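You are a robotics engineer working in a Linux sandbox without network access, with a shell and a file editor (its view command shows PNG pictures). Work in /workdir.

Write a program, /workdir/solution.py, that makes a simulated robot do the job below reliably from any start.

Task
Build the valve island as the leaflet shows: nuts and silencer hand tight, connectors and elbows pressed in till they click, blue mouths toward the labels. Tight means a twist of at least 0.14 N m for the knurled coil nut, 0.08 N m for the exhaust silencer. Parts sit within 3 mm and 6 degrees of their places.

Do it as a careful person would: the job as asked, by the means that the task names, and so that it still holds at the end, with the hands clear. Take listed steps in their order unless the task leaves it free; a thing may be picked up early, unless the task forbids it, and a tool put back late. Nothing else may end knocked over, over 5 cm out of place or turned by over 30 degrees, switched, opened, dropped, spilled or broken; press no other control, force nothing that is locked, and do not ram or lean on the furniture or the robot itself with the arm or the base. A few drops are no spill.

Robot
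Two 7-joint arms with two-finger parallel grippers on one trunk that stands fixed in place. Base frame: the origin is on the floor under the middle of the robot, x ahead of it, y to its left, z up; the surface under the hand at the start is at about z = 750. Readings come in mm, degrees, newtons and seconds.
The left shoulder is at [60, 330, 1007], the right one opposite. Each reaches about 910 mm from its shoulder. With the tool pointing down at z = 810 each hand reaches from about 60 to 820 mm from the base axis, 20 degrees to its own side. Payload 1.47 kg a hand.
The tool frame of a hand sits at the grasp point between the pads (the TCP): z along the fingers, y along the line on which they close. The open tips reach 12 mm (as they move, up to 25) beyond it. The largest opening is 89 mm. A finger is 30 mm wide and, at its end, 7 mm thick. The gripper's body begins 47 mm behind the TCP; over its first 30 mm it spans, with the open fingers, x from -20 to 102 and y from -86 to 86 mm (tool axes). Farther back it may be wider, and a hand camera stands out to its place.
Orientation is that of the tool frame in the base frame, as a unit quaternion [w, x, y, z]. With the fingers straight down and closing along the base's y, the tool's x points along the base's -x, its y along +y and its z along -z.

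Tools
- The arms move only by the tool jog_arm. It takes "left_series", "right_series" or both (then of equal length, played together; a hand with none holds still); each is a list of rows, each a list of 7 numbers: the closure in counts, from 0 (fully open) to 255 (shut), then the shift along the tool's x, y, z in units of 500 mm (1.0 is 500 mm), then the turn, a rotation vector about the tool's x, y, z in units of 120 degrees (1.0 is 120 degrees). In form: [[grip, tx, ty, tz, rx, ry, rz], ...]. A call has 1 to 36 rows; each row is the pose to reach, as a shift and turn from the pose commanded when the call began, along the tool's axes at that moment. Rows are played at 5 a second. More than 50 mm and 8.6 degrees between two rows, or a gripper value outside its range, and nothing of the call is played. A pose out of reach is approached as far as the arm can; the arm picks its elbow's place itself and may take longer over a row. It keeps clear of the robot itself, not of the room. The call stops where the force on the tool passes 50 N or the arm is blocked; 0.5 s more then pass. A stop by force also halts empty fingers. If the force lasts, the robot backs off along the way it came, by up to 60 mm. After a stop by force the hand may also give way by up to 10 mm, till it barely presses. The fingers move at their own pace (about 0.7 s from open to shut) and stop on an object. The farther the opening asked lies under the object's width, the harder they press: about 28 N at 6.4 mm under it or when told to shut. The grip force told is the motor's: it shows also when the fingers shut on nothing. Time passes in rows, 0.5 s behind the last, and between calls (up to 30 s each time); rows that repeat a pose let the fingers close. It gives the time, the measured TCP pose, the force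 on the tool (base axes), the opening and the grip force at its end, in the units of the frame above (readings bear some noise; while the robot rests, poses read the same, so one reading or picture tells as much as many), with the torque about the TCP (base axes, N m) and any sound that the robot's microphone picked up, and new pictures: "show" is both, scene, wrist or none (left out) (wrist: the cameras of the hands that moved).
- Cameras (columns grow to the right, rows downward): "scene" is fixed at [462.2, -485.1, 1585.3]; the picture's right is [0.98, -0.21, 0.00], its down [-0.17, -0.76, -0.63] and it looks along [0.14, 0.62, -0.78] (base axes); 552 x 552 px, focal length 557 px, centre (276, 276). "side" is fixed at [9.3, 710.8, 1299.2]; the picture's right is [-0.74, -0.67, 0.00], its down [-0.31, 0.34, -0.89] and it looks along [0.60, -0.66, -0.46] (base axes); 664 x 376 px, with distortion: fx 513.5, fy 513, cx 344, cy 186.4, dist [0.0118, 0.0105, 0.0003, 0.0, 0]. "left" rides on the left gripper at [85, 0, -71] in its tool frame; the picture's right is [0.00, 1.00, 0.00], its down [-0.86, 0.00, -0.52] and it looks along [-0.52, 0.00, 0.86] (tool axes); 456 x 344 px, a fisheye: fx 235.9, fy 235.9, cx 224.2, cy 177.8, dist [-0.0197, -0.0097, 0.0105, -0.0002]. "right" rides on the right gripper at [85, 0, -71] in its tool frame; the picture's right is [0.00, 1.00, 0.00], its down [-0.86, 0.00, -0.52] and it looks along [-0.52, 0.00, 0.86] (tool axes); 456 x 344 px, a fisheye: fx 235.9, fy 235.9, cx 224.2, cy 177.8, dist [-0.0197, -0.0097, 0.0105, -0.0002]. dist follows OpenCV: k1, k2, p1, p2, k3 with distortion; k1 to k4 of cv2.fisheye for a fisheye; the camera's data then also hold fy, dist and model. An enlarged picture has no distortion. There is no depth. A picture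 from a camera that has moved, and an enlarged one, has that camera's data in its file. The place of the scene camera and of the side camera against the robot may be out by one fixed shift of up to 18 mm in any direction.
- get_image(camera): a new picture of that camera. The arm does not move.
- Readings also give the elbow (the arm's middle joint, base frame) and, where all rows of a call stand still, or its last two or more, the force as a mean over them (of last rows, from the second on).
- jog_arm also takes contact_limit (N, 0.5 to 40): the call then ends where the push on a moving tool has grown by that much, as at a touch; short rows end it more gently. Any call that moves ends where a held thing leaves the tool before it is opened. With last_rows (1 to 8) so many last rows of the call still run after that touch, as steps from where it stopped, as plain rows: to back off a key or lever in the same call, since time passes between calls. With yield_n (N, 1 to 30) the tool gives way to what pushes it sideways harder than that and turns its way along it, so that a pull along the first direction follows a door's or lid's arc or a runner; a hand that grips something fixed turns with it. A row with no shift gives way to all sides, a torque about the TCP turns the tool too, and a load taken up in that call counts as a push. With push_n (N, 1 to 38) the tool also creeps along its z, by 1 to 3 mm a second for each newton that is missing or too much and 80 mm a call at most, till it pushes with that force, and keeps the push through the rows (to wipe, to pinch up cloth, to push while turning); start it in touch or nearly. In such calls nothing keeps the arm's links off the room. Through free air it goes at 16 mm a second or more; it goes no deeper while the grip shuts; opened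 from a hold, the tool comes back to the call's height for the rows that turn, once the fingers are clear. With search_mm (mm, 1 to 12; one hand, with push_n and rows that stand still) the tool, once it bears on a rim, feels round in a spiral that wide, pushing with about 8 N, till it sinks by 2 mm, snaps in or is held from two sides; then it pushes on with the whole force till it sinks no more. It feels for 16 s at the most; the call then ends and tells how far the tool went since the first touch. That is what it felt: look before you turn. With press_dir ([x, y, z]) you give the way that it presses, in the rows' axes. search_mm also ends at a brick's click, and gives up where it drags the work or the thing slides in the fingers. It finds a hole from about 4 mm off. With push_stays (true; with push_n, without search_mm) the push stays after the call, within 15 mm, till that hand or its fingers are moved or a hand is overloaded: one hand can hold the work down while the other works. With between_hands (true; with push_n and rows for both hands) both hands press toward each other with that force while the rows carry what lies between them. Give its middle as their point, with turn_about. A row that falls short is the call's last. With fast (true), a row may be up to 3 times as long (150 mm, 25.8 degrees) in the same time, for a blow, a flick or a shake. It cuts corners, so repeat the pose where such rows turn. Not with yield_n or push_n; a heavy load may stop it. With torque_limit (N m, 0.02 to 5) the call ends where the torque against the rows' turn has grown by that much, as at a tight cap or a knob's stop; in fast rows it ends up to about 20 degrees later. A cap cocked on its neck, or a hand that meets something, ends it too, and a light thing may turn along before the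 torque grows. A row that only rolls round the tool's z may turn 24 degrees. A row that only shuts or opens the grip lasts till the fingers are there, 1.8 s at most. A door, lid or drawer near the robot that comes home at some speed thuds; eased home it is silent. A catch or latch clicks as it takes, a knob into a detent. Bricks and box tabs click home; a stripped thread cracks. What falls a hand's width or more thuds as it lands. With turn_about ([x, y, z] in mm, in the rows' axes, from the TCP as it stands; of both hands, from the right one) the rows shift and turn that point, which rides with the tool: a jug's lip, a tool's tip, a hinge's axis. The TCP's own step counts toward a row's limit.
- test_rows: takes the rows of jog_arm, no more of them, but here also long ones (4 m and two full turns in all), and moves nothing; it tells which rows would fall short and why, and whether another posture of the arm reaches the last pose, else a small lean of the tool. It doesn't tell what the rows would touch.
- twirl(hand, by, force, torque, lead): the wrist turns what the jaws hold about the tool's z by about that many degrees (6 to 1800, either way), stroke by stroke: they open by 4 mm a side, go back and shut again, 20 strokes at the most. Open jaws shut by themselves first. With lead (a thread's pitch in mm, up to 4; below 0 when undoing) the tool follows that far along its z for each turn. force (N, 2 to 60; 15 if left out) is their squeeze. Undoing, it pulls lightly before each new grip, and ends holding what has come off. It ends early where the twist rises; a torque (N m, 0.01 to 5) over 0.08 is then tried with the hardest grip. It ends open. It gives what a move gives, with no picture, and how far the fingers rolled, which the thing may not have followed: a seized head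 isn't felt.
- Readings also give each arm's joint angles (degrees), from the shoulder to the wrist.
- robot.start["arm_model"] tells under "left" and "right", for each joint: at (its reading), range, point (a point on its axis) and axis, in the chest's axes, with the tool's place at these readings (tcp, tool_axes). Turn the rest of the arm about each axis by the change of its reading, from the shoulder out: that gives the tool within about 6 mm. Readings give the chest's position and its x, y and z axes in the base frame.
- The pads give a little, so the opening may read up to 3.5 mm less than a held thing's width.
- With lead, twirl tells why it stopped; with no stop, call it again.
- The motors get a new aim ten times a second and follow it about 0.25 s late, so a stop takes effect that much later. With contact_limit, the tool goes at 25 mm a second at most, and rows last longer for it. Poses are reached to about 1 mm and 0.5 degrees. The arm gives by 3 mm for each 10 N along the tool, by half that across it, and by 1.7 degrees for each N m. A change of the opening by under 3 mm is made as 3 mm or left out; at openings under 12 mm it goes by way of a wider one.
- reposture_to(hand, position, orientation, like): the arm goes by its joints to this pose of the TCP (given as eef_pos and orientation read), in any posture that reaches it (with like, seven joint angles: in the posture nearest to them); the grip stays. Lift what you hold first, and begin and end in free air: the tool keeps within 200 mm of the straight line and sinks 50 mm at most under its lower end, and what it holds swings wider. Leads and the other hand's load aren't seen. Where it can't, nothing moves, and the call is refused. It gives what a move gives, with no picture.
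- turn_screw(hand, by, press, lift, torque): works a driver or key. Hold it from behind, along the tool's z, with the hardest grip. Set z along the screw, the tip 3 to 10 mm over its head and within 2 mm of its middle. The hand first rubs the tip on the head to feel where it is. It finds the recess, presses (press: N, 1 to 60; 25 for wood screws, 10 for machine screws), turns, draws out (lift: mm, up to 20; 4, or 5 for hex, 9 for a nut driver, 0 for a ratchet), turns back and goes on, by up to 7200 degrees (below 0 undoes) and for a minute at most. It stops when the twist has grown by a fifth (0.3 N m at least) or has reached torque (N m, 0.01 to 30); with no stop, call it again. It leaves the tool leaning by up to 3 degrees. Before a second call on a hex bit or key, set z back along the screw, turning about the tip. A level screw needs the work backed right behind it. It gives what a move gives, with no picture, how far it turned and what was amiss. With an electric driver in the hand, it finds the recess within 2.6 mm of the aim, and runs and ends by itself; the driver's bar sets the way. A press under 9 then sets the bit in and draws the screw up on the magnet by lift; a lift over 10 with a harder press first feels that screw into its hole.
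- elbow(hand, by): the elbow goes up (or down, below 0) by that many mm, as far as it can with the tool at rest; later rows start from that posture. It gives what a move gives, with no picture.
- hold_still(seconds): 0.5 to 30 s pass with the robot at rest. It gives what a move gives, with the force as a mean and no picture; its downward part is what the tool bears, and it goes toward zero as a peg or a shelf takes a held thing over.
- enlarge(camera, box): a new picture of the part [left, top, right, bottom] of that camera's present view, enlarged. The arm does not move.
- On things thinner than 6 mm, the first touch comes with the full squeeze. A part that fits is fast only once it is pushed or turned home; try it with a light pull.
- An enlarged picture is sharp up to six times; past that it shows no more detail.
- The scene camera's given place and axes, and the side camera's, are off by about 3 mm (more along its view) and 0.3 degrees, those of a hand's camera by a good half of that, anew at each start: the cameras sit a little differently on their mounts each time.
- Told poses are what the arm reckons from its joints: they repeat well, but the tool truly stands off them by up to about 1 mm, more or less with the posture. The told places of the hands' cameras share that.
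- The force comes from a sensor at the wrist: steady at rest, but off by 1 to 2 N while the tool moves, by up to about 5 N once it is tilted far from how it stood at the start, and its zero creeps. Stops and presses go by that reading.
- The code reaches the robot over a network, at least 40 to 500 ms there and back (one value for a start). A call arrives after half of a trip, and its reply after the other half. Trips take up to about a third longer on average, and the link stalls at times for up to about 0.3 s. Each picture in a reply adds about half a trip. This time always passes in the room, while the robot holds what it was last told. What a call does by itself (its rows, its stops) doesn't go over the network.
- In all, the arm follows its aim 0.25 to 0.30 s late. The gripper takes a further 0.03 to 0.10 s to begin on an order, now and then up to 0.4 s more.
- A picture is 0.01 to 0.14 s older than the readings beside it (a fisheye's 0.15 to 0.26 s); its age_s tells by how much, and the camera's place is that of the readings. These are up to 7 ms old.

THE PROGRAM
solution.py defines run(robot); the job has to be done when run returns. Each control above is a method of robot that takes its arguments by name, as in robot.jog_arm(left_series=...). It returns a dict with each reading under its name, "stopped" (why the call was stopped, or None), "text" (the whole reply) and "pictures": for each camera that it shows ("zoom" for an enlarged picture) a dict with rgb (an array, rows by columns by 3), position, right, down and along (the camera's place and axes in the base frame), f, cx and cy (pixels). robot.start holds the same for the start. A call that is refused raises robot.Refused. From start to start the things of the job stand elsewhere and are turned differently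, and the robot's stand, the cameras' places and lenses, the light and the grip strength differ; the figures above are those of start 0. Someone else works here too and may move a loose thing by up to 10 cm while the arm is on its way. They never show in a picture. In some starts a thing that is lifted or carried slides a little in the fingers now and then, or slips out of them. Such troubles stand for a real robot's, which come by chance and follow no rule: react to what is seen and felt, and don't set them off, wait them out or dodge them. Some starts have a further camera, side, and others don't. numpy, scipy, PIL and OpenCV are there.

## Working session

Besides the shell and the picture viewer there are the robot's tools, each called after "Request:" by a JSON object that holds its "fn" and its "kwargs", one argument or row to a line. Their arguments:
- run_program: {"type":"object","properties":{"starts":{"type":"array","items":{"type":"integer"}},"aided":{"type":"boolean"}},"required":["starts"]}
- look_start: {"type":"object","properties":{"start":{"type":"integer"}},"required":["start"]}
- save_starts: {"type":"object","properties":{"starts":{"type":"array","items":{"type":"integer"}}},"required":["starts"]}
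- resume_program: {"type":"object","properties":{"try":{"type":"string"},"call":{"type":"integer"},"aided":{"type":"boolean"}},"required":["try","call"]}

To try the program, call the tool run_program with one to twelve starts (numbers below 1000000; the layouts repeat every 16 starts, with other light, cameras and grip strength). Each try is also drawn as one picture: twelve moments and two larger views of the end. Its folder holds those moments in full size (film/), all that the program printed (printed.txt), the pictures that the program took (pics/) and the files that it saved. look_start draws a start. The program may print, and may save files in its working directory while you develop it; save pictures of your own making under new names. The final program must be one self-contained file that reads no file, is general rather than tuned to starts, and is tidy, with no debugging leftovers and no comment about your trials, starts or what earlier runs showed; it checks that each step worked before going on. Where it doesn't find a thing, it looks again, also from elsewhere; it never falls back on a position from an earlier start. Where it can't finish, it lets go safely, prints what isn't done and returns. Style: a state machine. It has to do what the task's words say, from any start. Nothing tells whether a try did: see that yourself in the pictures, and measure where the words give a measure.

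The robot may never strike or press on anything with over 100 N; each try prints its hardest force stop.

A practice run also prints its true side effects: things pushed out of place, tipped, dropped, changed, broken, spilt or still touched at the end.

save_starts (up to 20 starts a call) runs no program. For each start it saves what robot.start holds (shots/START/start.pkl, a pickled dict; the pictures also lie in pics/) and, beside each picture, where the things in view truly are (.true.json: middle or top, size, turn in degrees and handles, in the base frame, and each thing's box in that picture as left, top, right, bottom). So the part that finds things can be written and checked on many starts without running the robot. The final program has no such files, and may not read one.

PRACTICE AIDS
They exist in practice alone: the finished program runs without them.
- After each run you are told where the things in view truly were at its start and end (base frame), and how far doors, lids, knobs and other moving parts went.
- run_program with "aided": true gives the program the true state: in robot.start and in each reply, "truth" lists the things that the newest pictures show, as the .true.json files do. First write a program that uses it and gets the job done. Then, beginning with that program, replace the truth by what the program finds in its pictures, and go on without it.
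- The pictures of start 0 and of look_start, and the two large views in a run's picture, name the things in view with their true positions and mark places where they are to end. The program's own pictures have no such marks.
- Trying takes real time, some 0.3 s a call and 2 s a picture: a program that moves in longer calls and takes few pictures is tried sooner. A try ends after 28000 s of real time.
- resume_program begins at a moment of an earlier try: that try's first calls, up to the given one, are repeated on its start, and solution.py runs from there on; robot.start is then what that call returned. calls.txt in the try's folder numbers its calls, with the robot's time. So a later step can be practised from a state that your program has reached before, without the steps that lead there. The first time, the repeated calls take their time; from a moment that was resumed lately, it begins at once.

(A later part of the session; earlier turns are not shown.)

```bash
cd /workdir && cat src/c_vision.py
```

```text
# ------------------------------------------------------------------------------------------ vision

# For each colour: log red/green, log blue/green and log brightness against the table, then their spreads.
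PALETTE = np.array([[0.0, 0.0, 0.0, 0.08, 0.07, 0.35],
                    [0.35, 0.1, -1.0, 0.18, 0.13, 0.3],
                    [0.47, 0.1, 0.5, 0.1, 0.1, 0.4],
                    [1.6, 0.1, -0.2, 0.4, 0.2, 0.4],
                    [-0.3, 0.7, -0.2, 0.3, 0.25, 0.4],
                    [0.65, -0.9, 0.0, 0.15, 0.3, 0.5],
                    [0.95, -0.5, 0.0, 0.2, 0.25, 0.4]], np.float32)


class View:
    """An undistorted picture of a hand's camera, with the likelihood of each colour in it."""

    def __init__(self, picture, tool, opening, camera):
        self.told = frame_of(picture["right"], picture["down"], picture["along"], picture["position"])
        self.tool, self.camera = tool, camera
        self.focal, self.centre = picture["f"], np.array([picture["cx"], picture["cy"]]) - 0.5
        self.size = np.array(picture["rgb"].shape[1::-1])
        self.rgb = cv2.GaussianBlur(picture["rgb"].astype(np.float32), (0, 0), 0.8)
        self.gripper = placed([block(ANY, *box) for box in finger_boxes(opening) + HAND_BOXES[:1]], tool)
        self.colours = self.classify()

    def features(self):
        red, green, blue = np.moveaxis(np.log(self.rgb + 8), 2, 0)
        features = np.dstack([red - green, blue - green, np.log(self.rgb.mean(2) + 8)])
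        table = (abs(features[..., :2] - self.camera.table[:2]) < 0.16).all(2) & (features[..., 2] > 4)
        if table.mean() > 0.15:
            self.camera.table = np.median(features[table], axis=0)
        return features - self.camera.table

    def classify(self):
        features = self.features()
        likelihood = np.dstack([(1 + (((features - row[:3]) / row[3:]) ** 2).sum(2) / 6) ** -4.5 / row[3:].prod()
                                for row in PALETTE])
        return likelihood / likelihood.sum(2, keepdims=True)

    def frame(self, correction=None):
        correction = self.camera.correction if correction is None else correction
        return self.tool @ correction @ inv(self.tool) @ self.told

    @property
    def eye(self):
        return self.frame()[:3, 3]

    def project(self, points, correction=None):
        local = carry(inv(self.frame(correction)), points)
        return local[..., :2] / np.maximum(local[..., 2:], 1) * self.focal + self.centre

    def rays(self, pixels):
        return np.c_[(pixels - self.centre) / self.focal, np.ones(len(pixels))] @ self.frame()[:3, :3].T

    def inside(self, pixels, margin=0):
        return ((pixels >= margin) & (pixels <= self.size - 1 - margin)).all(-1)


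def sample(image, pixels):
    """The image's values at a table of pixels."""
    pixels = pixels.astype(np.float32)
    return np.dstack([cv2.remap(np.ascontiguousarray(image[..., k:k + 4]), pixels[..., 0], pixels[..., 1],
                                cv2.INTER_LINEAR, borderMode=cv2.BORDER_REPLICATE)
                      for k in range(0, image.shape[2], 4)])


def gains(seen, expected):
    """For each colour, how much better than the expected one it explains what is seen."""
    seen = np.concatenate([seen, np.zeros_like(seen[..., :1])], -1)
    explained = np.take_along_axis(seen, expected[..., None], -1)
    gain = seen + 0.25 * (1 - seen[..., [GREEN]]) * (expected == GREEN)[..., None] - explained - 0.1
    gain[expected == ANY] = gain[..., ANY] = gain[..., GREEN] = 0
    return gain.astype(np.float32)


def grid(centre, half, step):
    steps = np.arange(-int(half / step), int(half / step) + 1) * step
    return np.stack(np.meshgrid(steps, steps, [0], indexing="ij"), -1)[:, :, 0] + centre


def best_match(solids, poses, eye, gain, points, half):
    """Slides each pose's look over a level grid of gains; gives the best pose, its gain and its area."""
    step, centre = points[1, 0, 0] - points[0, 0, 0], points[len(points) // 2, points.shape[1] // 2]
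    window = grid(centre, half, step)
    back = inv(np.array(poses))
    eyes = carry(back, [eye])
    directions = carry(back, window.reshape(-1, 3)) - eyes
    looks = cast(solids, np.broadcast_to(eyes, directions.shape).reshape(-1, 3), directions.reshape(-1, 3))[0]
    colours = sorted({solid.colour for solid in solids} - {ANY})
    best = None
    for pose, look in zip(poses, looks.reshape(len(poses), *window.shape[:2])):
        score = sum(cv2.matchTemplate(np.ascontiguousarray(gain[..., colour]), (look == colour).astype(np.float32),
                                      cv2.TM_CCORR) for colour in colours) * step ** 2
        if best is None or score.max() > best[1]:
            move = (np.array(np.unravel_index(score.argmax(), score.shape)) - np.array(score.shape) // 2) * step
            best = shift(*move) @ pose, score.max(), np.isin(look, colours).sum() * step ** 2
    return best


def outline(view, solids, others, spacing=4):
    """Points on the solids' visible outlines, their outward normals in the picture, and the colours on both sides."""
    pieces = []
    for solid in solids:
        pixels = view.project(solid.points)
        hull = cv2.convexHull(pixels.astype(np.float32), returnPoints=False)[:, 0]
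        hull = np.r_[hull, hull[0]]
        sides = np.diff(pixels[hull], axis=0)
        ends = np.r_[0, np.cumsum(norm(sides))]
        stops = np.arange(spacing / 2, min(ends[-1], 8000), spacing)
        sides = sides[np.searchsorted(ends, stops) - 1]
        pieces.append((np.stack([np.interp(stops, ends, values) for values in solid.points[hull].T], 1),
                       sides[:, ::-1] * (1, -1) / norm(sides)[:, None],
                       np.full(len(stops), solid.colour), np.full(len(stops), solid.mark)))
    points, normals, inner, mark = map(np.concatenate, zip(*pieces))
    pixels, scene = view.project(points), solids + others + view.gripper
    within, (outer, far), beyond = (cast(scene, view.eye, view.rays(pixels + normals * step)) for step in (-2, 1.5, 5))
    keep = ((far > norm(points - view.eye) - 2) & (within[0] == inner) & ((outer == inner) == mark) & (beyond[0] == outer)
            & (inner != ANY) & (outer != ANY) & view.inside(pixels, 5))
    return points[keep], normals[keep], inner[keep], outer[keep]


def find_edges(view, pixels, normals, inner, outer, reach):
    """How far along each normal the picture has the edge, and how clear it is (0 to 1)."""
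    offsets = np.arange(-reach - 3, reach + 3.1, 0.5)
    lines = pixels[:, None] + normals[:, None] * offsets[:, None]
    along = normals[:, None, ::-1] * (1, -1)
    profile = sum(sample(view.rgb, lines + along * aside) for aside in (-1.5, 0, 1.5)) / 3
    slope = norm(profile[:, 2:] - profile[:, :-2])[:, 5:-5]
    rows, offsets = np.arange(len(pixels)), offsets[6:-6]
    colours = sample(view.colours, lines)
    inside, outside = colours[rows, :, inner], colours[rows, :, outer]
    change = np.maximum(inside[:, :-12] - inside[:, 12:], outside[:, 12:] - outside[:, :-12])
    agrees = np.where((inner == outer)[:, None], np.maximum(inside[:, :-12], inside[:, 12:]), change).clip(0.15, 1)
    peak = np.pad((slope[:, 1:-1] >= slope[:, :-2]) & (slope[:, 1:-1] >= slope[:, 2:]), ((0, 0), (1, 1)))
    clarity = peak * agrees * slope ** 2 / (slope ** 2 + 16)
    best = (clarity * slope ** 0.25 * np.exp(-0.5 * (offsets / reach) ** 2))[:, 1:-1].argmax(1) + 1
    before, at, after = slope[rows, best - 1], slope[rows, best], slope[rows, best + 1]
    fine = np.clip(0.5 * (before - after) / np.minimum(before - 2 * at + after, -1e-6), -1, 1)
    return offsets[best] + 0.5 * fine, clarity[rows, best]


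def nudge(values):
    return shift(*values[:3]) @ turn(values[3:])


def fit(solids, pose, views, others, spread, about=None, reaches=(4, 2.5, 1.5, 1), camera_spread=(0,) * 6):
    """Moves the pose until the solids' outlines lie on the pictures' edges.

    The spreads tell how far it may be off along and around the axes of the frame `about`; with a camera
    spread the camera's correction is fitted too. Gives the pose and the share of outline that found its edge.
    """
    about = shift(*pose[:3, 3]) if about is None else about
    spread = np.r_[spread, camera_spread]
    free = np.flatnonzero(spread)
    values, correction = np.zeros(12), views[0].camera.correction

    def moved(values):
        return about @ nudge(values[:6]) @ inv(about) @ pose

    def misses(values, marks):
        corrected = correction @ nudge(values[6:]) if any(camera_spread) else None
        return np.concatenate([((view.project(carry(moved(values), points), corrected) - edges) * normals).sum(1) * scale
                               for view, points, edges, normals, scale in marks])

    for reach in reaches:
        marks, clarity = [], []
        for view in views:
            points, normals, inner, outer = outline(view, placed(solids, moved(values)), others)
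            if len(points) > 5:
                pixels = view.project(points)
                scale = carry(inv(view.frame()), points)[:, 2] / view.focal
                offsets, clear = find_edges(view, pixels, normals, inner, outer, max(3, round(reach / scale.mean())))
                marks.append((view, carry(inv(moved(values)), points), pixels + normals * offsets[:, None], normals, scale))
                clarity.append(clear)
        if not marks:
            return moved(values), 0.0
        clarity = np.concatenate(clarity)
        tolerance = max(0.25, reach / 4)
        miss = misses(values, marks)
        slopes = np.stack([(misses(values + 0.01 * np.eye(12)[k], marks) - miss) / 0.01 for k in free], 1)
        change = np.zeros(len(free))
        for _ in range(8):
            weight = clarity / (tolerance ** 2 + (miss + slopes @ change) ** 2) * min(1, 60 * len(marks) / len(miss))
            stiffness = 1 / (spread[free] ** 2 + 0.25 * (values[free] + change) ** 2)
            change = -np.linalg.solve((slopes.T * weight) @ slopes + np.diag(stiffness),
                                      (slopes.T * weight) @ miss + stiffness * values[free])
        values[free] += change
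        if any(camera_spread):
            views[0].camera.correction = correction @ nudge(values[6:])
    pixel = np.concatenate([mark[4] for mark in marks])
    return moved(values), float(np.mean(clarity * (abs(miss + slopes @ change) < np.maximum(0.6, 1.2 * pixel))))
```

```bash
cd /workdir && cat src/d_world.py src/e_arm.py
```

```text
# ------------------------------------------------------------------------------------------ the work place

CELL = 2.0
CORNER = np.array([100.0, -700.0])
CELLS = np.stack(np.meshgrid(np.arange(100, 1100, CELL), np.arange(-700, 700, CELL), [TABLE], indexing="ij"), -1)[:, :, 0]
LEVEL = (2.0, 2.0, 0, 0, 0, 6.0)


def cells_of(points):
    cells = np.rint((points[..., :2] - CORNER) / CELL).astype(int)
    return np.clip(cells[..., 0], 0, CELLS.shape[0] - 1), np.clip(cells[..., 1], 0, CELLS.shape[1] - 1)


def round_brush(radius):
    return cv2.getStructuringElement(cv2.MORPH_ELLIPSE, (2 * round(radius) + 1,) * 2)


def raise_over(heights, solids):
    """Raises a height map to the tops of the solids."""
    for solid in solids:
        (left, near), (right, far) = np.transpose(cells_of(np.array([solid.points.min(0), solid.points.max(0)])))
        patch = heights[left:right + 1, near:far + 1]
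        above = CELLS[left:right + 1, near:far + 1].reshape(-1, 3) + 1000 * Z
        drop = cast([solid], above, np.tile(-Z, (len(above), 1)))[1]
        np.maximum(patch, (TABLE + 1000 - drop).reshape(patch.shape), out=patch, casting="unsafe")
    return heights


def yaws(period, step):
    return [turn(angle * Z) for angle in np.arange(0, max(period, 1), step)]


@dataclass(eq=False)
class Slot:
    """A part's place on the manifold."""
    kind: Kind
    seat: np.ndarray
    filled: bool = False


class World:
    """What is known of the table: the fixed things, the loose parts and the fitted ones."""

    def __init__(self):
        self.manifold = self.fixture = self.strip = self.table = self.clutter = None
        self.leaflet, self.loose = [], []
        self.slots = [Slot(kind, shift(*seat)) for kind in KINDS for seat in kind.seats]
        self.ground = np.full(CELLS.shape[:2], TABLE + 200, np.float32)

    @property
    def middle(self):
        return carry(self.manifold, 88 * X)

    def island(self, without=None):
        """The manifold with what is fitted to it, in its own frame."""
        return MANIFOLD + [solid for slot in self.slots if slot.filled and slot is not without
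                           for solid in placed(slot.kind.solids, slot.seat)]

    def fixed_solids(self, without=None):
        return placed(self.island(without), self.manifold) + self.surroundings()

    def surroundings(self):
        return placed(FIXTURE, self.fixture) + placed(STRIP, self.strip) + self.leaflet

    def loose_solids(self, without=None):
        return [solid for part in self.loose if part is not without for solid in part.solids]

    def heights(self, without=None):
        fitted = self.island()[len(MANIFOLD):]
        return raise_over(self.ground.copy(), (fitted and placed(fitted, self.manifold)) + self.loose_solids(without))

    def map_out(self, views):
        """Finds the manifold, the strip, the leaflet and the table's edges; tells whether they were all there."""
        total, weights = np.zeros((*CELLS.shape[:2], ANY), np.float32), np.zeros(CELLS.shape[:2], np.float32)
        for view in views:
            pixels = view.project(CELLS)
            weight = np.clip(np.minimum(pixels, view.size - pixels).min(2), 0, None) ** 3
            total += sample(view.colours, pixels) * weight[..., None]
            weights += weight
        seen = total / (weights[..., None] + 1e-9)
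        bulky = cv2.morphologyEx(np.uint8(seen[..., GREEN] < 0.5), cv2.MORPH_OPEN, round_brush(30 / CELL))
        self.fixture = self.manifold = self.locate(MANIFOLD + FIXTURE, PLATE_TOP, 360, seen, weights == 0, views)
        if self.manifold is None:
            return False
        level = np.full(CELLS.shape[:2], TABLE, np.float32)
        covered = cv2.dilate(np.uint8(raise_over(level.copy(), placed(FIXTURE, self.fixture)) > TABLE), round_brush(3))
        self.strip = self.locate(STRIP, STRIP_TOP, 180, seen, (bulky | covered) > 0, views)
        if self.strip is None:
            return False
        near_fixture = cv2.dilate(covered, round_brush(50 / CELL)) > 0
        bulky[near_fixture] = 0
        self.table = (bulky == 0) & (abs(CELLS[..., 1]) < 640) & (CELLS[..., 0] < 960)
        self.find_leaflet(bulky & (seen[..., WHITE] > 0.5) & (CELLS[..., 0] > self.manifold[0, 3]))
        behind_front_edge = np.cumsum(bulky == 0, axis=0) > 0
        sloped = cv2.dilate(np.uint8(raise_over(level.copy(), self.leaflet) > TABLE), round_brush(4)) > 0
        level[(bulky > 0) & (weights > 0) & behind_front_edge & ~sloped & (seen[..., WHITE] < 0.5)] = TABLE + 220
        self.clutter = level
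        self.settle()
        return True

    def settle(self):
        self.ground = raise_over(self.clutter.copy(), placed(MANIFOLD, self.manifold) + self.surroundings())

    def is_on_manifold(self, part):
        x, y, z = carry(inv(self.manifold), part.middle)
        return -40 < x < 216 and -62 < y < 58 and z > 0

    @staticmethod
    def locate(solids, top, period, seen, hidden, views):
        """The pose of a fixed thing: roughly from the map of colours, then from its edges in the pictures."""
        gain = gains(seen, np.where(hidden, ANY, GREEN))[::2, ::2]
        points = CELLS[::2, ::2]
        centre = points[len(points) // 2, points.shape[1] // 2]
        corners = np.concatenate([solid.points for solid in solids])
        middle = (corners.min(0) + corners.max(0)) / 2 * (1, 1, 0)
        poses = [shift(*centre[:2], top) @ yaw @ shift(*-middle) for yaw in yaws(period, 5)]
        pose, score, area = best_match(solids, poses, centre + 1e4 * Z, gain, points, norm(corners - middle).max())
        near = [view for view in views if view.inside(view.project(carry(pose, middle)), -60)]
        if score < 0.4 * area or not near:
            return None
        pose, support = fit(solids, pose, near, [], (8, 8, 0, 0, 0, 4), shift(*carry(pose, middle)), (14, 10, 6, 4, 2.5))
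        return pose if support > 0.2 else None

    def find_leaflet(self, white):
        count, labels, stats, _ = cv2.connectedComponentsWithStats(np.uint8(white))
        if count < 2 or stats[1:, cv2.CC_STAT_AREA].max() * CELL ** 2 < 8000:
            return
        sheet = labels == 1 + stats[1:, cv2.CC_STAT_AREA].argmax()
        columns = np.flatnonzero(sheet.any(0))
        front = CELLS[sheet.argmax(0)[columns], columns]
        lines = []
        for yaw in np.arange(-45, 45, 0.5):
            ahead, across = carry(turn(-yaw * Z), front)[:, :2].T
            on_line = abs(ahead - np.percentile(ahead, 25)) < 4
            lines.append((on_line.sum(), yaw, ahead[on_line].mean(), across[on_line].min(), across[on_line].max()))
        _, yaw, ahead, right, left = max(lines)
        self.leaflet = placed([leaflet_solid(left - right + 70)], turn(yaw * Z) @ shift(ahead - 4, (left + right) / 2, TABLE))

    def chart(self, view, centre, half, step, known):
        """A level grid of points with the gains that the picture gives there against the known things."""
        points = grid(centre, half, step)
        rays = points.reshape(-1, 3) - view.eye
        expected, far = cast(known + view.gripper, view.eye, rays)
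        in_front = far < norm(rays) * (1 - 10 / (view.eye[2] - centre[2]))
        pixels = view.project(points)
        expected = np.where(in_front | ~view.inside(pixels).ravel(), ANY, expected).reshape(pixels.shape[:2])
        return points, gains(sample(view.colours, pixels), expected)

    def support(self, view, part, known):
        """How well the picture bears the part out (about 1 at best), its area in sight, and its whole area."""
        step = part.kind.radius / 22
        points, gain = self.chart(view, part.middle, part.kind.radius * 1.3, step, known)
        look = cast(part.solids, view.eye, points.reshape(-1, 3) - view.eye)[0]
        values = gain.reshape(len(look), -1)[np.arange(len(look)), look][np.isin(look, part.kind.colours)]
        in_sight = np.count_nonzero(values)
        return values.sum() / max(in_sight, 1), in_sight * step ** 2, len(values) * step ** 2

    def floors(self, kind, view, pixel):
        """The heights on which a part seen at this pixel may rest, each with the sides that may be up."""
        ray = view.rays(pixel[None])[0]
        for floor in (TABLE, STRIP_TOP, PLATE_TOP):
            spot = view.eye + ray * (floor + 10 - view.eye[2]) / ray[2]
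            if floor == TABLE or (abs(self.ground[cells_of(grid(spot, 24, 4))] - floor) < 1).any():
                yield floor, kind.rests, spot
                if floor == STRIP_TOP and kind.holes:
                    yield floor - kind.depth, [Z], spot

    def may_rest(self, part, floor):
        if part.kind.holes and part.up[2] > 0:
            return any(norm((carry(self.strip, x * X) - part.pose[:3, 3])[:2]) < 5 for x in part.kind.holes)
        under = self.ground[cells_of(grid(part.middle, 4, 2))]
        return abs(under - floor).min() < 7 and self.table[cells_of(part.middle)]

    def identify(self, view, pixel, kinds, known, reach=16):
        """The part that best explains what is seen round the pixel, or None."""
        guesses = []
        for kind in kinds:
            half, step = kind.radius * 1.25, max(1.2, kind.radius / 15)
            for floor, rests, spot in self.floors(kind, view, pixel):
                points, gain = self.chart(view, spot, half + reach, step, known)
                for up in rests:
                    poses = [shift(*spot[:2], floor) @ yaw @ kind.resting(up)
                             for yaw in yaws(kind.period if abs(up[2]) else 360, 15)]
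                    pose, score, area = best_match(kind.solids, poses, view.eye, gain, points, half)
                    if score > 0.35 * area and self.may_rest(Part(kind, pose), floor):
                        guesses.append((score, up is rests[0] or abs(up @ rests[0]) > 0.5 > abs(up[2]), Part(kind, pose)))
        best, most = None, 0
        for score, usual, part in guesses:
            if score > 0.7 * max(guess[0] for guess in guesses):
                part.pose, edges = fit(part.kind.solids, part.pose, [view], known, LEVEL, shift(*part.middle))
                support, area = self.support(view, part, known)[:2]
                merit = support * area * (0.5 + edges) * (1.25 if usual else 1)
                if support > 0.4 and merit > most:
                    best, most = part, merit
        return best

    def update(self, view):
        """Corrects or drops the loose parts that should be in the picture, and adds those that it shows besides."""
        fixed = self.fixed_solids()
        for part in [part for part in self.loose if view.inside(view.project(part.middle))]:
            support, in_sight, area = self.support(view, part, fixed + self.loose_solids(part))
            if in_sight > 0.6 * area and support < 0.3:
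                self.loose.remove(part)
            elif in_sight > 0.8 * area:
                part.pose = fit(part.kind.solids, part.pose, [view], fixed + self.loose_solids(part), LEVEL,
                                shift(*part.middle))[0]
        pixels = np.stack(np.meshgrid(*(np.arange(1.0, size, 3) for size in view.size)), -1)
        rays = view.rays(pixels.reshape(-1, 2))
        seen = sample(view.colours, pixels)
        spots = view.eye + rays * ((TABLE + 10 - view.eye[2]) / np.minimum(rays[:, 2:], -0.05))
        spots = spots.reshape(*pixels.shape[:2], 3)
        area = abs(np.cross(*np.gradient(spots, axis=(0, 1)))[..., 2])
        known = fixed + self.loose_solids()
        expected = cast(known + view.gripper, view.eye, rays)[0].reshape(area.shape)
        odd = np.uint8((gains(seen, expected).max(2) > 0.5) & self.table[cells_of(spots)] & (area < 60))
        brush = round_brush(max(1, 2.2 / np.sqrt(np.median(area))))
        for _ in range(24):
            odd = cv2.morphologyEx(odd, cv2.MORPH_OPEN, brush)
            if not odd.any():
                break
            peak = np.unravel_index(cv2.distanceTransform(odd, cv2.DIST_L2, 3).argmax(), odd.shape)
            labels = cv2.connectedComponents(odd)[1]
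            blob = (labels == labels[peak]) & (norm(spots - spots[peak]) < 35)
            amount = (seen * area[..., None])[blob].sum(0)
            kinds = [kind for kind in KINDS if amount[kind.solids[0].colour] > max(60, 0.25 * amount.sum())]
            whole = view.inside(pixels[blob], 4).all()
            part = self.identify(view, pixels[blob].mean(0), kinds, known) if whole else None
            if part:
                self.loose = [other for other in self.loose if norm(other.middle - part.middle) > 14] + [part]
                known = fixed + self.loose_solids()
                blob = (cast(part.solids, view.eye, rays)[0] != GREEN).reshape(odd.shape)
                blob[peak] = True
            odd[blob] = 0


# ------------------------------------------------------------------------------------------ arms

WIDEST = 88.9
EASY_RANGE = (-170, -110, -30, 30, -125, 12, -168), (170, 112, 30, 160, 125, 170, 168)


class Camera:
    """A hand's camera: its lens, its told place on the tool, what that is off by, and how it sees the table."""

    def __init__(self, picture, tool):
        self.focal, self.centre = picture["f"], np.array([picture["cx"], picture["cy"]])
        self.size = np.array(picture["rgb"].shape[1::-1])
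        self.mount = inv(tool) @ frame_of(picture["right"], picture["down"], picture["along"], picture["position"])
        self.correction = np.eye(4)
        self.table = np.array([-0.46, -0.14, 4.7], np.float32)

    def box(self, tool, point, half):
        """The part of the fisheye picture that shows this far round the point."""
        local = carry(inv(tool @ self.mount), point)
        aside = norm(local[:2]) + 1e-6
        pixel = self.centre + self.focal * np.arctan2(aside, local[2]) * local[:2] / aside
        reach = np.clip(self.focal * np.arctan(half / norm(local)), 40, 130)
        pixel = np.clip(pixel, reach, self.size - reach)
        return [int(value) for value in (*(pixel - reach), *(pixel + reach))]


class Arm:
    """One arm with its gripper and its camera."""

    def __init__(self, robot, hand):
        self.robot, self.hand = robot, hand
        self.side = 1 if hand == "left" else -1
        self.kinematics = Kinematics(robot.start, hand)
        self.screw_sense = np.sign(self.kinematics.axes[6] @ self.kinematics.tool[:3, 2])
        self.clicks = 0
        self.read(robot.start)
        self.aim, self.opening = self.pose, WIDEST
        self.camera = Camera(robot.start["pictures"][hand], self.pose)

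    def read(self, reply):
        self.reply = reply
        self.pose = shift(*reply[self.hand + "_eef_pos"])
        self.pose[:3, :3] = Rotation.from_quat(np.roll(reply[self.hand + "_orientation"], -1)).as_matrix()
        self.joints = np.array(reply[self.hand + "_joint angles"])
        self.width = reply[self.hand + "_gripper_width"]
        self.clicks += "snap" in reply.get("text", "")

    def postures(self, poses, near=None, easy=True):
        """The postures for these poses of the tool, and whether each is one that the arm can take, or work in easily."""
        poses, model = np.array(poses), self.kinematics
        seeds = np.zeros((len(poses), 7)) + ((0, 15, 0, 105, 0, 55, 0) if near is None else near)
        if near is None:
            wrist = carry(poses, [-240 * Z])[:, 0] - model.points[0]
            seeds[:, 0] = np.degrees(np.arctan2(wrist[:, 1], wrist[:, 0])) * model.axes[0, 2]
            tools, _, axes = model.forward(seeds)
            seeds[:, 6] = (turn_vector(poses @ inv(tools)) * axes[:, 6]).sum(1)
        joints, reached = model.inverse(poses, seeds, upright=near is None)
        low, high = EASY_RANGE if easy else (model.low, model.high)
        return joints, reached & ((joints >= low) & (joints <= high)).all(1)

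    def play(self, steps, **limits):
        """Plays rows of shifts and turns from the present aim; tells whether they ran to their end."""
        closure = float(np.clip(255 * (1 - self.opening / WIDEST), 0, 255))
        rows = [[closure, *map(float, np.divide(step, [500] * 3 + [120] * 3))] for step in steps]
        self.read(self.robot.jog_arm(**{self.hand + "_series": rows}, **limits))
        done = not self.reply["stopped"] and "out of reach" not in self.reply["text"]
        self.aim = self.aim @ nudge(steps[-1]) if done else self.pose
        return done

    def move(self, pose, stride=40, **limits):
        """Goes straight to the pose; tells whether nothing stopped it."""
        way = inv(self.aim) @ pose
        way = np.r_[way[:3, 3], turn_vector(way)]
        count = int(np.clip(np.ceil(max(norm(way[:3]) / stride, norm(way[3:]) / 7)), 1, 35))
        return self.play([way * min(row / count, 1) for row in range(1, count + 2)], **limits)

    def move_exactly(self, pose):
        """Goes to the pose and takes out what the arm lands off it; gives the aim's offset from the pose."""
        if self.move(pose) and norm((pose - self.pose)[:3, 3]) > 0.4:
            self.move(shift(*(pose - self.pose)[:3, 3]) @ self.aim)
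        return shift(*(self.aim - self.pose)[:3, 3])

    def lift(self, height, stride=40, **limits):
        return self.move(shift(z=height) @ self.aim, stride, **limits)

    def roll(self, angle, lead=0.0, fast=False, **limits):
        """Turns about the tool's z, and follows a thread's lead."""
        count = int(np.ceil(abs(angle) / (25.5 if fast else 23.5))) or 1
        return self.play([np.array([0, 0, lead * angle / 360, 0, 0, angle]) * row / count
                          for row in range(1, count + 1)], fast=fast, **limits)

    def grip(self, opening):
        self.opening = opening
        self.play([np.zeros(6)] * 2)

    def swing(self, joints):
        """Goes to the posture by the joints; tells whether nothing stopped it."""
        start = self.joints
        hops = int(abs(joints - start).max() // 130) + 1
        for hop in range(1, hops + 1):
            like = start + (joints - start) * hop / hops
            pose = self.kinematics.forward(like)[0][0]
            try:
                self.read(self.robot.reposture_to(
                    hand=self.hand, position=pose[:3, 3].tolist(), like=like.tolist(),
                    orientation=np.roll(Rotation.from_matrix(pose[:3, :3]).as_quat(), 1).tolist()))
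                self.aim = self.pose if self.reply["stopped"] else pose
            except self.robot.Refused:
                self.follow(like)
            if self.reply["stopped"]:
                return False
        return True

    def follow(self, joints):
        """Leads the tool along the way that it takes when the joints go to the posture."""
        count = int(abs(joints - self.joints).max() // 30) + 1
        for pose in self.kinematics.forward(np.linspace(self.joints, joints, count + 1)[1:])[0]:
            if not self.move(pose):
                break

    def look(self, point, half):
        """A picture of this far round the point, taken once the arm has come to rest."""
        self.read(self.robot.hold_still(seconds=0.8))
        reply = self.robot.enlarge(camera=self.hand, box=self.camera.box(self.pose, point, half))
        return View(reply["pictures"]["zoom"], self.pose, self.width, self.camera)
```

```bash
cd /workdir && cat src/f_plan.py
```

```text
# ------------------------------------------------------------------------------------------ planning

APPROACH = 60.0


def box_points(boxes, spacing):
    """Points on the surfaces of the boxes."""
    clouds = []
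    for box in boxes:
        axes = [np.linspace(low, high, int((high - low) / spacing) + 2) for low, high in box]
        points = np.array(list(product(*axes)))
        clouds.append(points[((points == points.min(0)) | (points == points.max(0))).any(1)])
    return np.concatenate(clouds)


@lru_cache
def finger_points(opening):
    boxes = finger_boxes(opening)
    return box_points(boxes[:3] + boxes[5:8], 4)


@lru_cache
def hand_points(opening):
    boxes = finger_boxes(opening)
    return box_points(boxes[3:5] + boxes[8:] + HAND_BOXES, 13)


class Room:
    """The free space over the table, from a height map."""

    def __init__(self, heights):
        self.heights, self.maps = heights, {}

    def clear(self, points, aside, above):
        """For each set of points, whether they all keep these distances from everything."""
        if aside not in self.maps:
            self.maps[aside] = cv2.dilate(self.heights, np.ones((2 * round(aside / CELL) + 1,) * 2, np.uint8))
        return (points[..., 2] > self.maps[aside][cells_of(points)] + above).all(-1)

    def takes_hand(self, tools, grasp, margin=2):
        """For each pose of the tool, whether there is room for the hand and, given a margin, for its fingers."""
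        free = self.clear(carry(tools, hand_points(grasp.opening)), 6, 5)
        for opening in () if margin is None else (grasp.width, grasp.opening):
            free[free] = self.clear(carry(tools[free], finger_points(opening)), margin, 0.4)
        return free

    def takes_arm(self, arm, joints):
        tools, points, _ = arm.kinematics.forward(joints)
        wrist, elbow = points[:, [5]], points[:, [3]]
        links = np.concatenate([carry(tools, [-200 * Z, -245 * Z]), wrist + (elbow - wrist) * np.c_[0:1:5j]], 1)
        return self.clear(links, 54, 54) & (links[..., 1] * arm.side > -280).all(1)

    def route(self, arm, joints, cloud):
        """The lowest way to the posture that keeps clear: how far to rise, the postures to pass, how far to sink."""
        levels = TABLE + np.array([50, 65, 80, 100, 130, 180, 240, 300])
        ends = []
        for pose, near in ((arm.aim, arm.joints), (arm.kinematics.forward(joints)[0][0], joints)):
            rises = np.unique(np.maximum(levels - carry(pose, cloud)[:, 2].min(), 0))
            poses = np.array([shift(z=rise) @ pose for rise in rises])
            postures, reached = arm.postures(poses, near, easy=False)
            ends.append(list(compress(zip(rises, postures), reached & self.clear(carry(poses, cloud), 12, 12))))
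        pairs = sorted(product(*ends), key=lambda pair: pair[0][0] + pair[1][0])
        for shrug, ((rise, first), (sink, last)) in product((0, 7, 15), pairs):
            raised = np.eye(7)[1] * -shrug
            stops = [first + raised, last + raised, last] if shrug else [last]
            way = np.concatenate([np.linspace(start, end, int(abs(end - start).max() // 2) + 4)
                                  for start, end in zip([first] + stops, stops)])
            if self.takes_arm(arm, way).all() and self.clear(carry(arm.kinematics.forward(way)[0], cloud), 12, 12).all():
                return rise, stops, sink
        return None


@dataclass(eq=False)
class Grasp:
    tool: np.ndarray      # the tool's pose in the part's frame
    width: float
    then_up: np.ndarray   # the side of the part that is up when it is set down
    penalty: float = 0.0
    gap: float = 4.0      # between the part and each open finger
    skew: float = 0.0     # the hand comes down turned by this much, and the part turns as the jaws shut

    @property
    def opening(self):
        return round(self.width + 2 * self.gap + abs(self.skew) / 2)


@dataclass(eq=False)
class Transfer:
    """One way of a part in a hand: from where it lies to its seat, to a hole of the strip, or to the table."""
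    arm: Arm
    part: Part
    grasp: Grasp
    held: np.ndarray      # the part's pose in the tool's frame
    pick: np.ndarray      # the tool's pose
    joints: np.ndarray
    cost: float
    place: str = None     # "seat", "hole" or "table"
    goal: np.ndarray = None
    goal_joints: np.ndarray = None

    @property
    def entry(self):
        """How far over its goal the part may first meet something."""
        return {"seat": self.part.kind.entry, "hole": self.part.kind.sink, "table": 0}[self.place]

    @property
    def hover(self):
        """The height over its goal from which the part is aimed; over the table it clears what may lie there."""
        return self.entry + (50 if self.place == "table" else 20)

    def tool_over_goal(self, height):
        return shift(z=height) @ self.goal @ inv(self.held)

    def settled(self):
        """The part as it comes to rest when it is let go at the goal."""
        kind = self.part.kind
        floor = {"hole": STRIP_TOP - kind.depth, "table": TABLE}[self.place]
        return Part(kind, shift(z=floor - carry(self.goal, kind.points)[:, 2].min()) @ self.goal)


def tool_at(tips, approach, camera_side, width):
    return frame_of(camera_side, np.cross(approach, camera_side), approach, tips - approach * finger_tip(width))


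def cos_sin(angle):
    return np.cos(np.radians(angle)), np.sin(np.radians(angle))


def fitting_grasps(kind):
    """Grasps from above with which an upright part can be put on its seat."""
    y, z, best = kind.hold
    width, grasps = kind.pinches[0][1], []
    for side, lean in product((best, -best) if kind.period == 360 else (best,), kind.leans):
        cos, sin = cos_sin(lean)
        grasps.append(Grasp(tool_at(np.array([0, y, z]), sin * Y - cos * Z, side * (cos * Y + sin * Z), width), width, Z,
                            200 * (side != best) + 15 * lean))
    return grasps


def tipping_grasps(kind, up):
    """Slanted grasps whose finger tips just clear the table both before and after a quarter turn of the part."""
    grasps = []
    sides = [Z] if not up[2] else [side for side in kind.rests if not side[2]]
    for then_up, (lean, camera, penalty) in product(sides, ((30, 1, 0), (60, -1, 60))):
        across, (cos, sin) = np.cross(up, then_up), cos_sin(lean)
        middle, width = kind.pinches[abs(across).argmax()]
        tips = (up * ((kind.points @ up).min() + 16 * sin) + across * (across @ middle)
                + then_up * ((kind.points @ then_up).min() + kind.sink * then_up[2] + 16 * cos))
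        grasps.append(Grasp(tool_at(tips, -cos * up - sin * then_up, camera * (cos * then_up - sin * up), width),
                            width, then_up, penalty))
    return grasps


def shifting_grasps(kind, up):
    """Grasps from above, across either level axis, that leave the part as it lies."""
    grasps = []
    floor, top = (kind.points @ up).min(), (kind.points @ up).max()
    for across, (middle, width) in zip((X, Y, Z), kind.pinches):
        along = np.cross(up, across)
        for lean, aside, higher, camera in product((0, -14, 14, -26, 26), (0, -4, 4, -8, 8), (0, 2.2, 4.8), (1, -1)):
            cos, sin = cos_sin(lean)
            approach = -cos * up - sin * along
            depth = up @ middle - max(floor + 1.8 + 13 * abs(sin), top - 22) - higher
            if along.any() and depth > 1.2 - 8 * abs(sin):
                tool = tool_at(middle + approach * depth / cos + along * aside, approach,
                               camera * (cos * along - sin * up), width)
                penalty = 3 * abs(lean) + 10 * abs(aside) + 20 * higher + 2 * width
                grasps += [Grasp(tool, width, up, penalty + 100 * (4 - gap) + 20 * abs(skew), gap, skew)
                           for gap, skew in product((4, 2.5), (0, -8, 8, -15, 15))]
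    return grasps


def strain(joints):
    """A cost for postures near the ends of the arm's range."""
    return 4 * (np.maximum(55 - joints[:, 3], 0) + np.maximum(joints[:, 3] - 145, 0) + np.maximum(30 - joints[:, 5], 0)
                + np.maximum(abs(joints[:, 6]) - 155, 0))


class Planner:
    """Finds the next transfer that brings a part nearer to the seat."""

    def __init__(self, world, arms, busy, seat, failed):
        self.world, self.arms, self.busy, self.seat, self.failed = world, arms, busy, seat, failed

    def plan(self, parts, ways=None):
        for way in ways or (self.advance, self.shift_aside):
            for part in sorted(parts, key=lambda part: (-part.up[2], norm(part.middle - self.busy.pose[:3, 3]))):
                transfer = way(part, Room(self.world.heights(part)))
                if transfer:
                    return transfer
        return None

    def advance(self, part, room):
        """Fits an upright part, or turns one that isn't by a quarter."""
        if part.up[2] > 0:
            return self.to_seat(self.picks(part, fitting_grasps(part.kind), room), room)
        return self.to_rest(self.picks(part, tipping_grasps(part.kind, part.up), room), room)

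    def shift_aside(self, part, room, onward=True):
        """Lays a part where there is room to go on with it."""
        grasps = shifting_grasps(part.kind, part.up)
        return self.to_rest(self.picks(part, grasps, room) or self.picks(part, grasps, room, margin=0), room, onward)

    def clear_away(self, part, room):
        return self.shift_aside(part, room, onward=False)

    @staticmethod
    def workable(arm, tools, room):
        """The postures for these poses of the tool, and whether the arm can come down to each from above."""
        joints, good = arm.postures(tools)
        if good.any():
            good[good] = arm.postures(shift(z=APPROACH) @ tools[good], joints[good])[1] & room.takes_arm(arm, joints[good])
        return joints, good

    def picks(self, part, grasps, room, margin=2):
        """The best few ways to take the part, from the first batch of these grasps that has any."""
        spins = np.arange(0, 360, part.kind.period or 20) if part.up[2] else [0]
        grasps, batch = sorted(grasps, key=lambda grasp: grasp.penalty), 200 // len(spins)
        picks = []
        for first in range(0, len(grasps), batch):
            options = []
            for grasp in grasps[first:first + batch]:
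                tools = np.array([turn((spin + grasp.skew) * Z) for spin in spins])
                tools = shift(*part.middle) @ tools @ shift(*-part.middle) @ part.pose @ grasp.tool
                options += [(tool, grasp) for tool in tools[room.takes_hand(tools, grasp, margin)]
                            if not any(is_near(tool, other, 5, 12) for other in self.failed)]
            for arm in self.arms if options else ():
                joints, good = self.workable(arm, np.array([tool for tool, _ in options]), room)
                costs = 0.5 * abs(joints - arm.joints).max(1) + strain(joints) + 60 * (arm is not self.busy)
                picks += sorted((Transfer(arm, part, grasp, inv(grasp.tool), tool, posture, cost + grasp.penalty)
                                 for (tool, grasp), posture, cost in compress(zip(options, joints, costs), good)),
                                key=lambda pick: pick.cost)[:4]
            if picks:
                break
        return picks

    def endings(self, pick, goals, place, room):
        """The transfers to those of the goals that the arm can reach."""
        tools = np.array(goals) @ inv(pick.held)
        free = room.takes_hand(tools, pick.grasp, None if place == "seat" else 2)
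        if not free.any():
            return []
        joints, good = self.workable(pick.arm, tools[free], room)
        costs = pick.cost + 0.5 * abs(joints - pick.joints).max(1) + strain(joints)
        if place == "seat" and pick.part.kind.turns:
            costs += 3 * abs(joints[:, 6] * pick.arm.screw_sense + 135)
        return [replace(pick, place=place, goal=goal, goal_joints=posture, cost=cost)
                for goal, posture, cost in compress(zip(compress(goals, free), joints, costs), good)]

    def to_seat(self, picks, room):
        transfers = []
        for pick in picks:
            goals = [self.seat @ yaw for yaw in yaws(360 if pick.part.kind.turns else 0, 20)]
            transfers += self.endings(pick, goals, "seat", room)
        return min(transfers, key=lambda transfer: transfer.cost, default=None)

    def to_rest(self, picks, room, onward=True):
        """The best transfer to a hole of the strip or a free spot; if asked, one from which the part can go on."""
        if not picks:
            return None
        part = picks[0].part
        kind, spots = part.kind, self.free_spots(part, room)
        holes = [self.world.strip @ shift(x, 0, -kind.sink) for x in kind.holes
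                 if room.clear(grid(carry(self.world.strip, x * X), 8, 2).reshape(-1, 3), 0, -1)]
        for first in range(0, len(spots), 4):
            transfers = []
            for pick in picks:
                if not (kind.holes and pick.grasp.then_up[2] > 0):
                    drop = max(-kind.sink, 0) * (pick.grasp.then_up[2] > part.up[2])
                    goals = [shift(*spot + drop * Z) @ yaw @ kind.resting(pick.grasp.then_up)
                             for spot in spots[first:first + 4] for yaw in yaws(360, 30)]
                    transfers += self.endings(pick, goals, "table", room)
                elif holes and first == 0:
                    transfers += self.endings(pick, [hole @ yaw for hole in holes for yaw in yaws(360, 15)], "hole", room)
            for transfer in sorted(transfers, key=lambda transfer: transfer.cost)[:12]:
                if not onward or self.advance(transfer.settled(), room):
                    return transfer
        return None

    def to_table(self, transfer):
        """A new ending for a part in the hand: a free spot, with the same side up as when it was taken."""
        room, part = Room(self.world.heights()), transfer.part
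        pick = replace(transfer, held=inv(transfer.grasp.tool), joints=transfer.arm.joints)
        for spot in self.free_spots(part, room):
            goals = [shift(*spot + 3 * Z) @ yaw @ part.kind.resting(part.up) for yaw in yaws(360, 30)]
            transfers = self.endings(pick, goals, "table", room)
            if transfers:
                return min(transfers, key=lambda transfer: transfer.cost)
        return None

    def free_spots(self, part, room):
        """Bare places of the table, well apart, the handiest first."""
        bare = np.uint8((room.heights <= TABLE) & self.world.table)
        space = cv2.distanceTransform(bare, cv2.DIST_L2, 5)[::10, ::10] * CELL
        spots, space = CELLS[::10, ::10][space > part.kind.radius + 22], space[space > part.kind.radius + 22]
        costs = (0.5 * norm(spots - part.middle) + 0.5 * norm(spots - self.seat[:3, 3]) + abs(spots[:, 0] - 490)
                 + 3 * np.maximum(80 - space, 0))
        chosen = []
        for spot in spots[costs.argsort()]:
            if len(chosen) < 16 and all(norm(spot - other) > 50 for other in chosen):
                chosen.append(spot)
        return chosen
```

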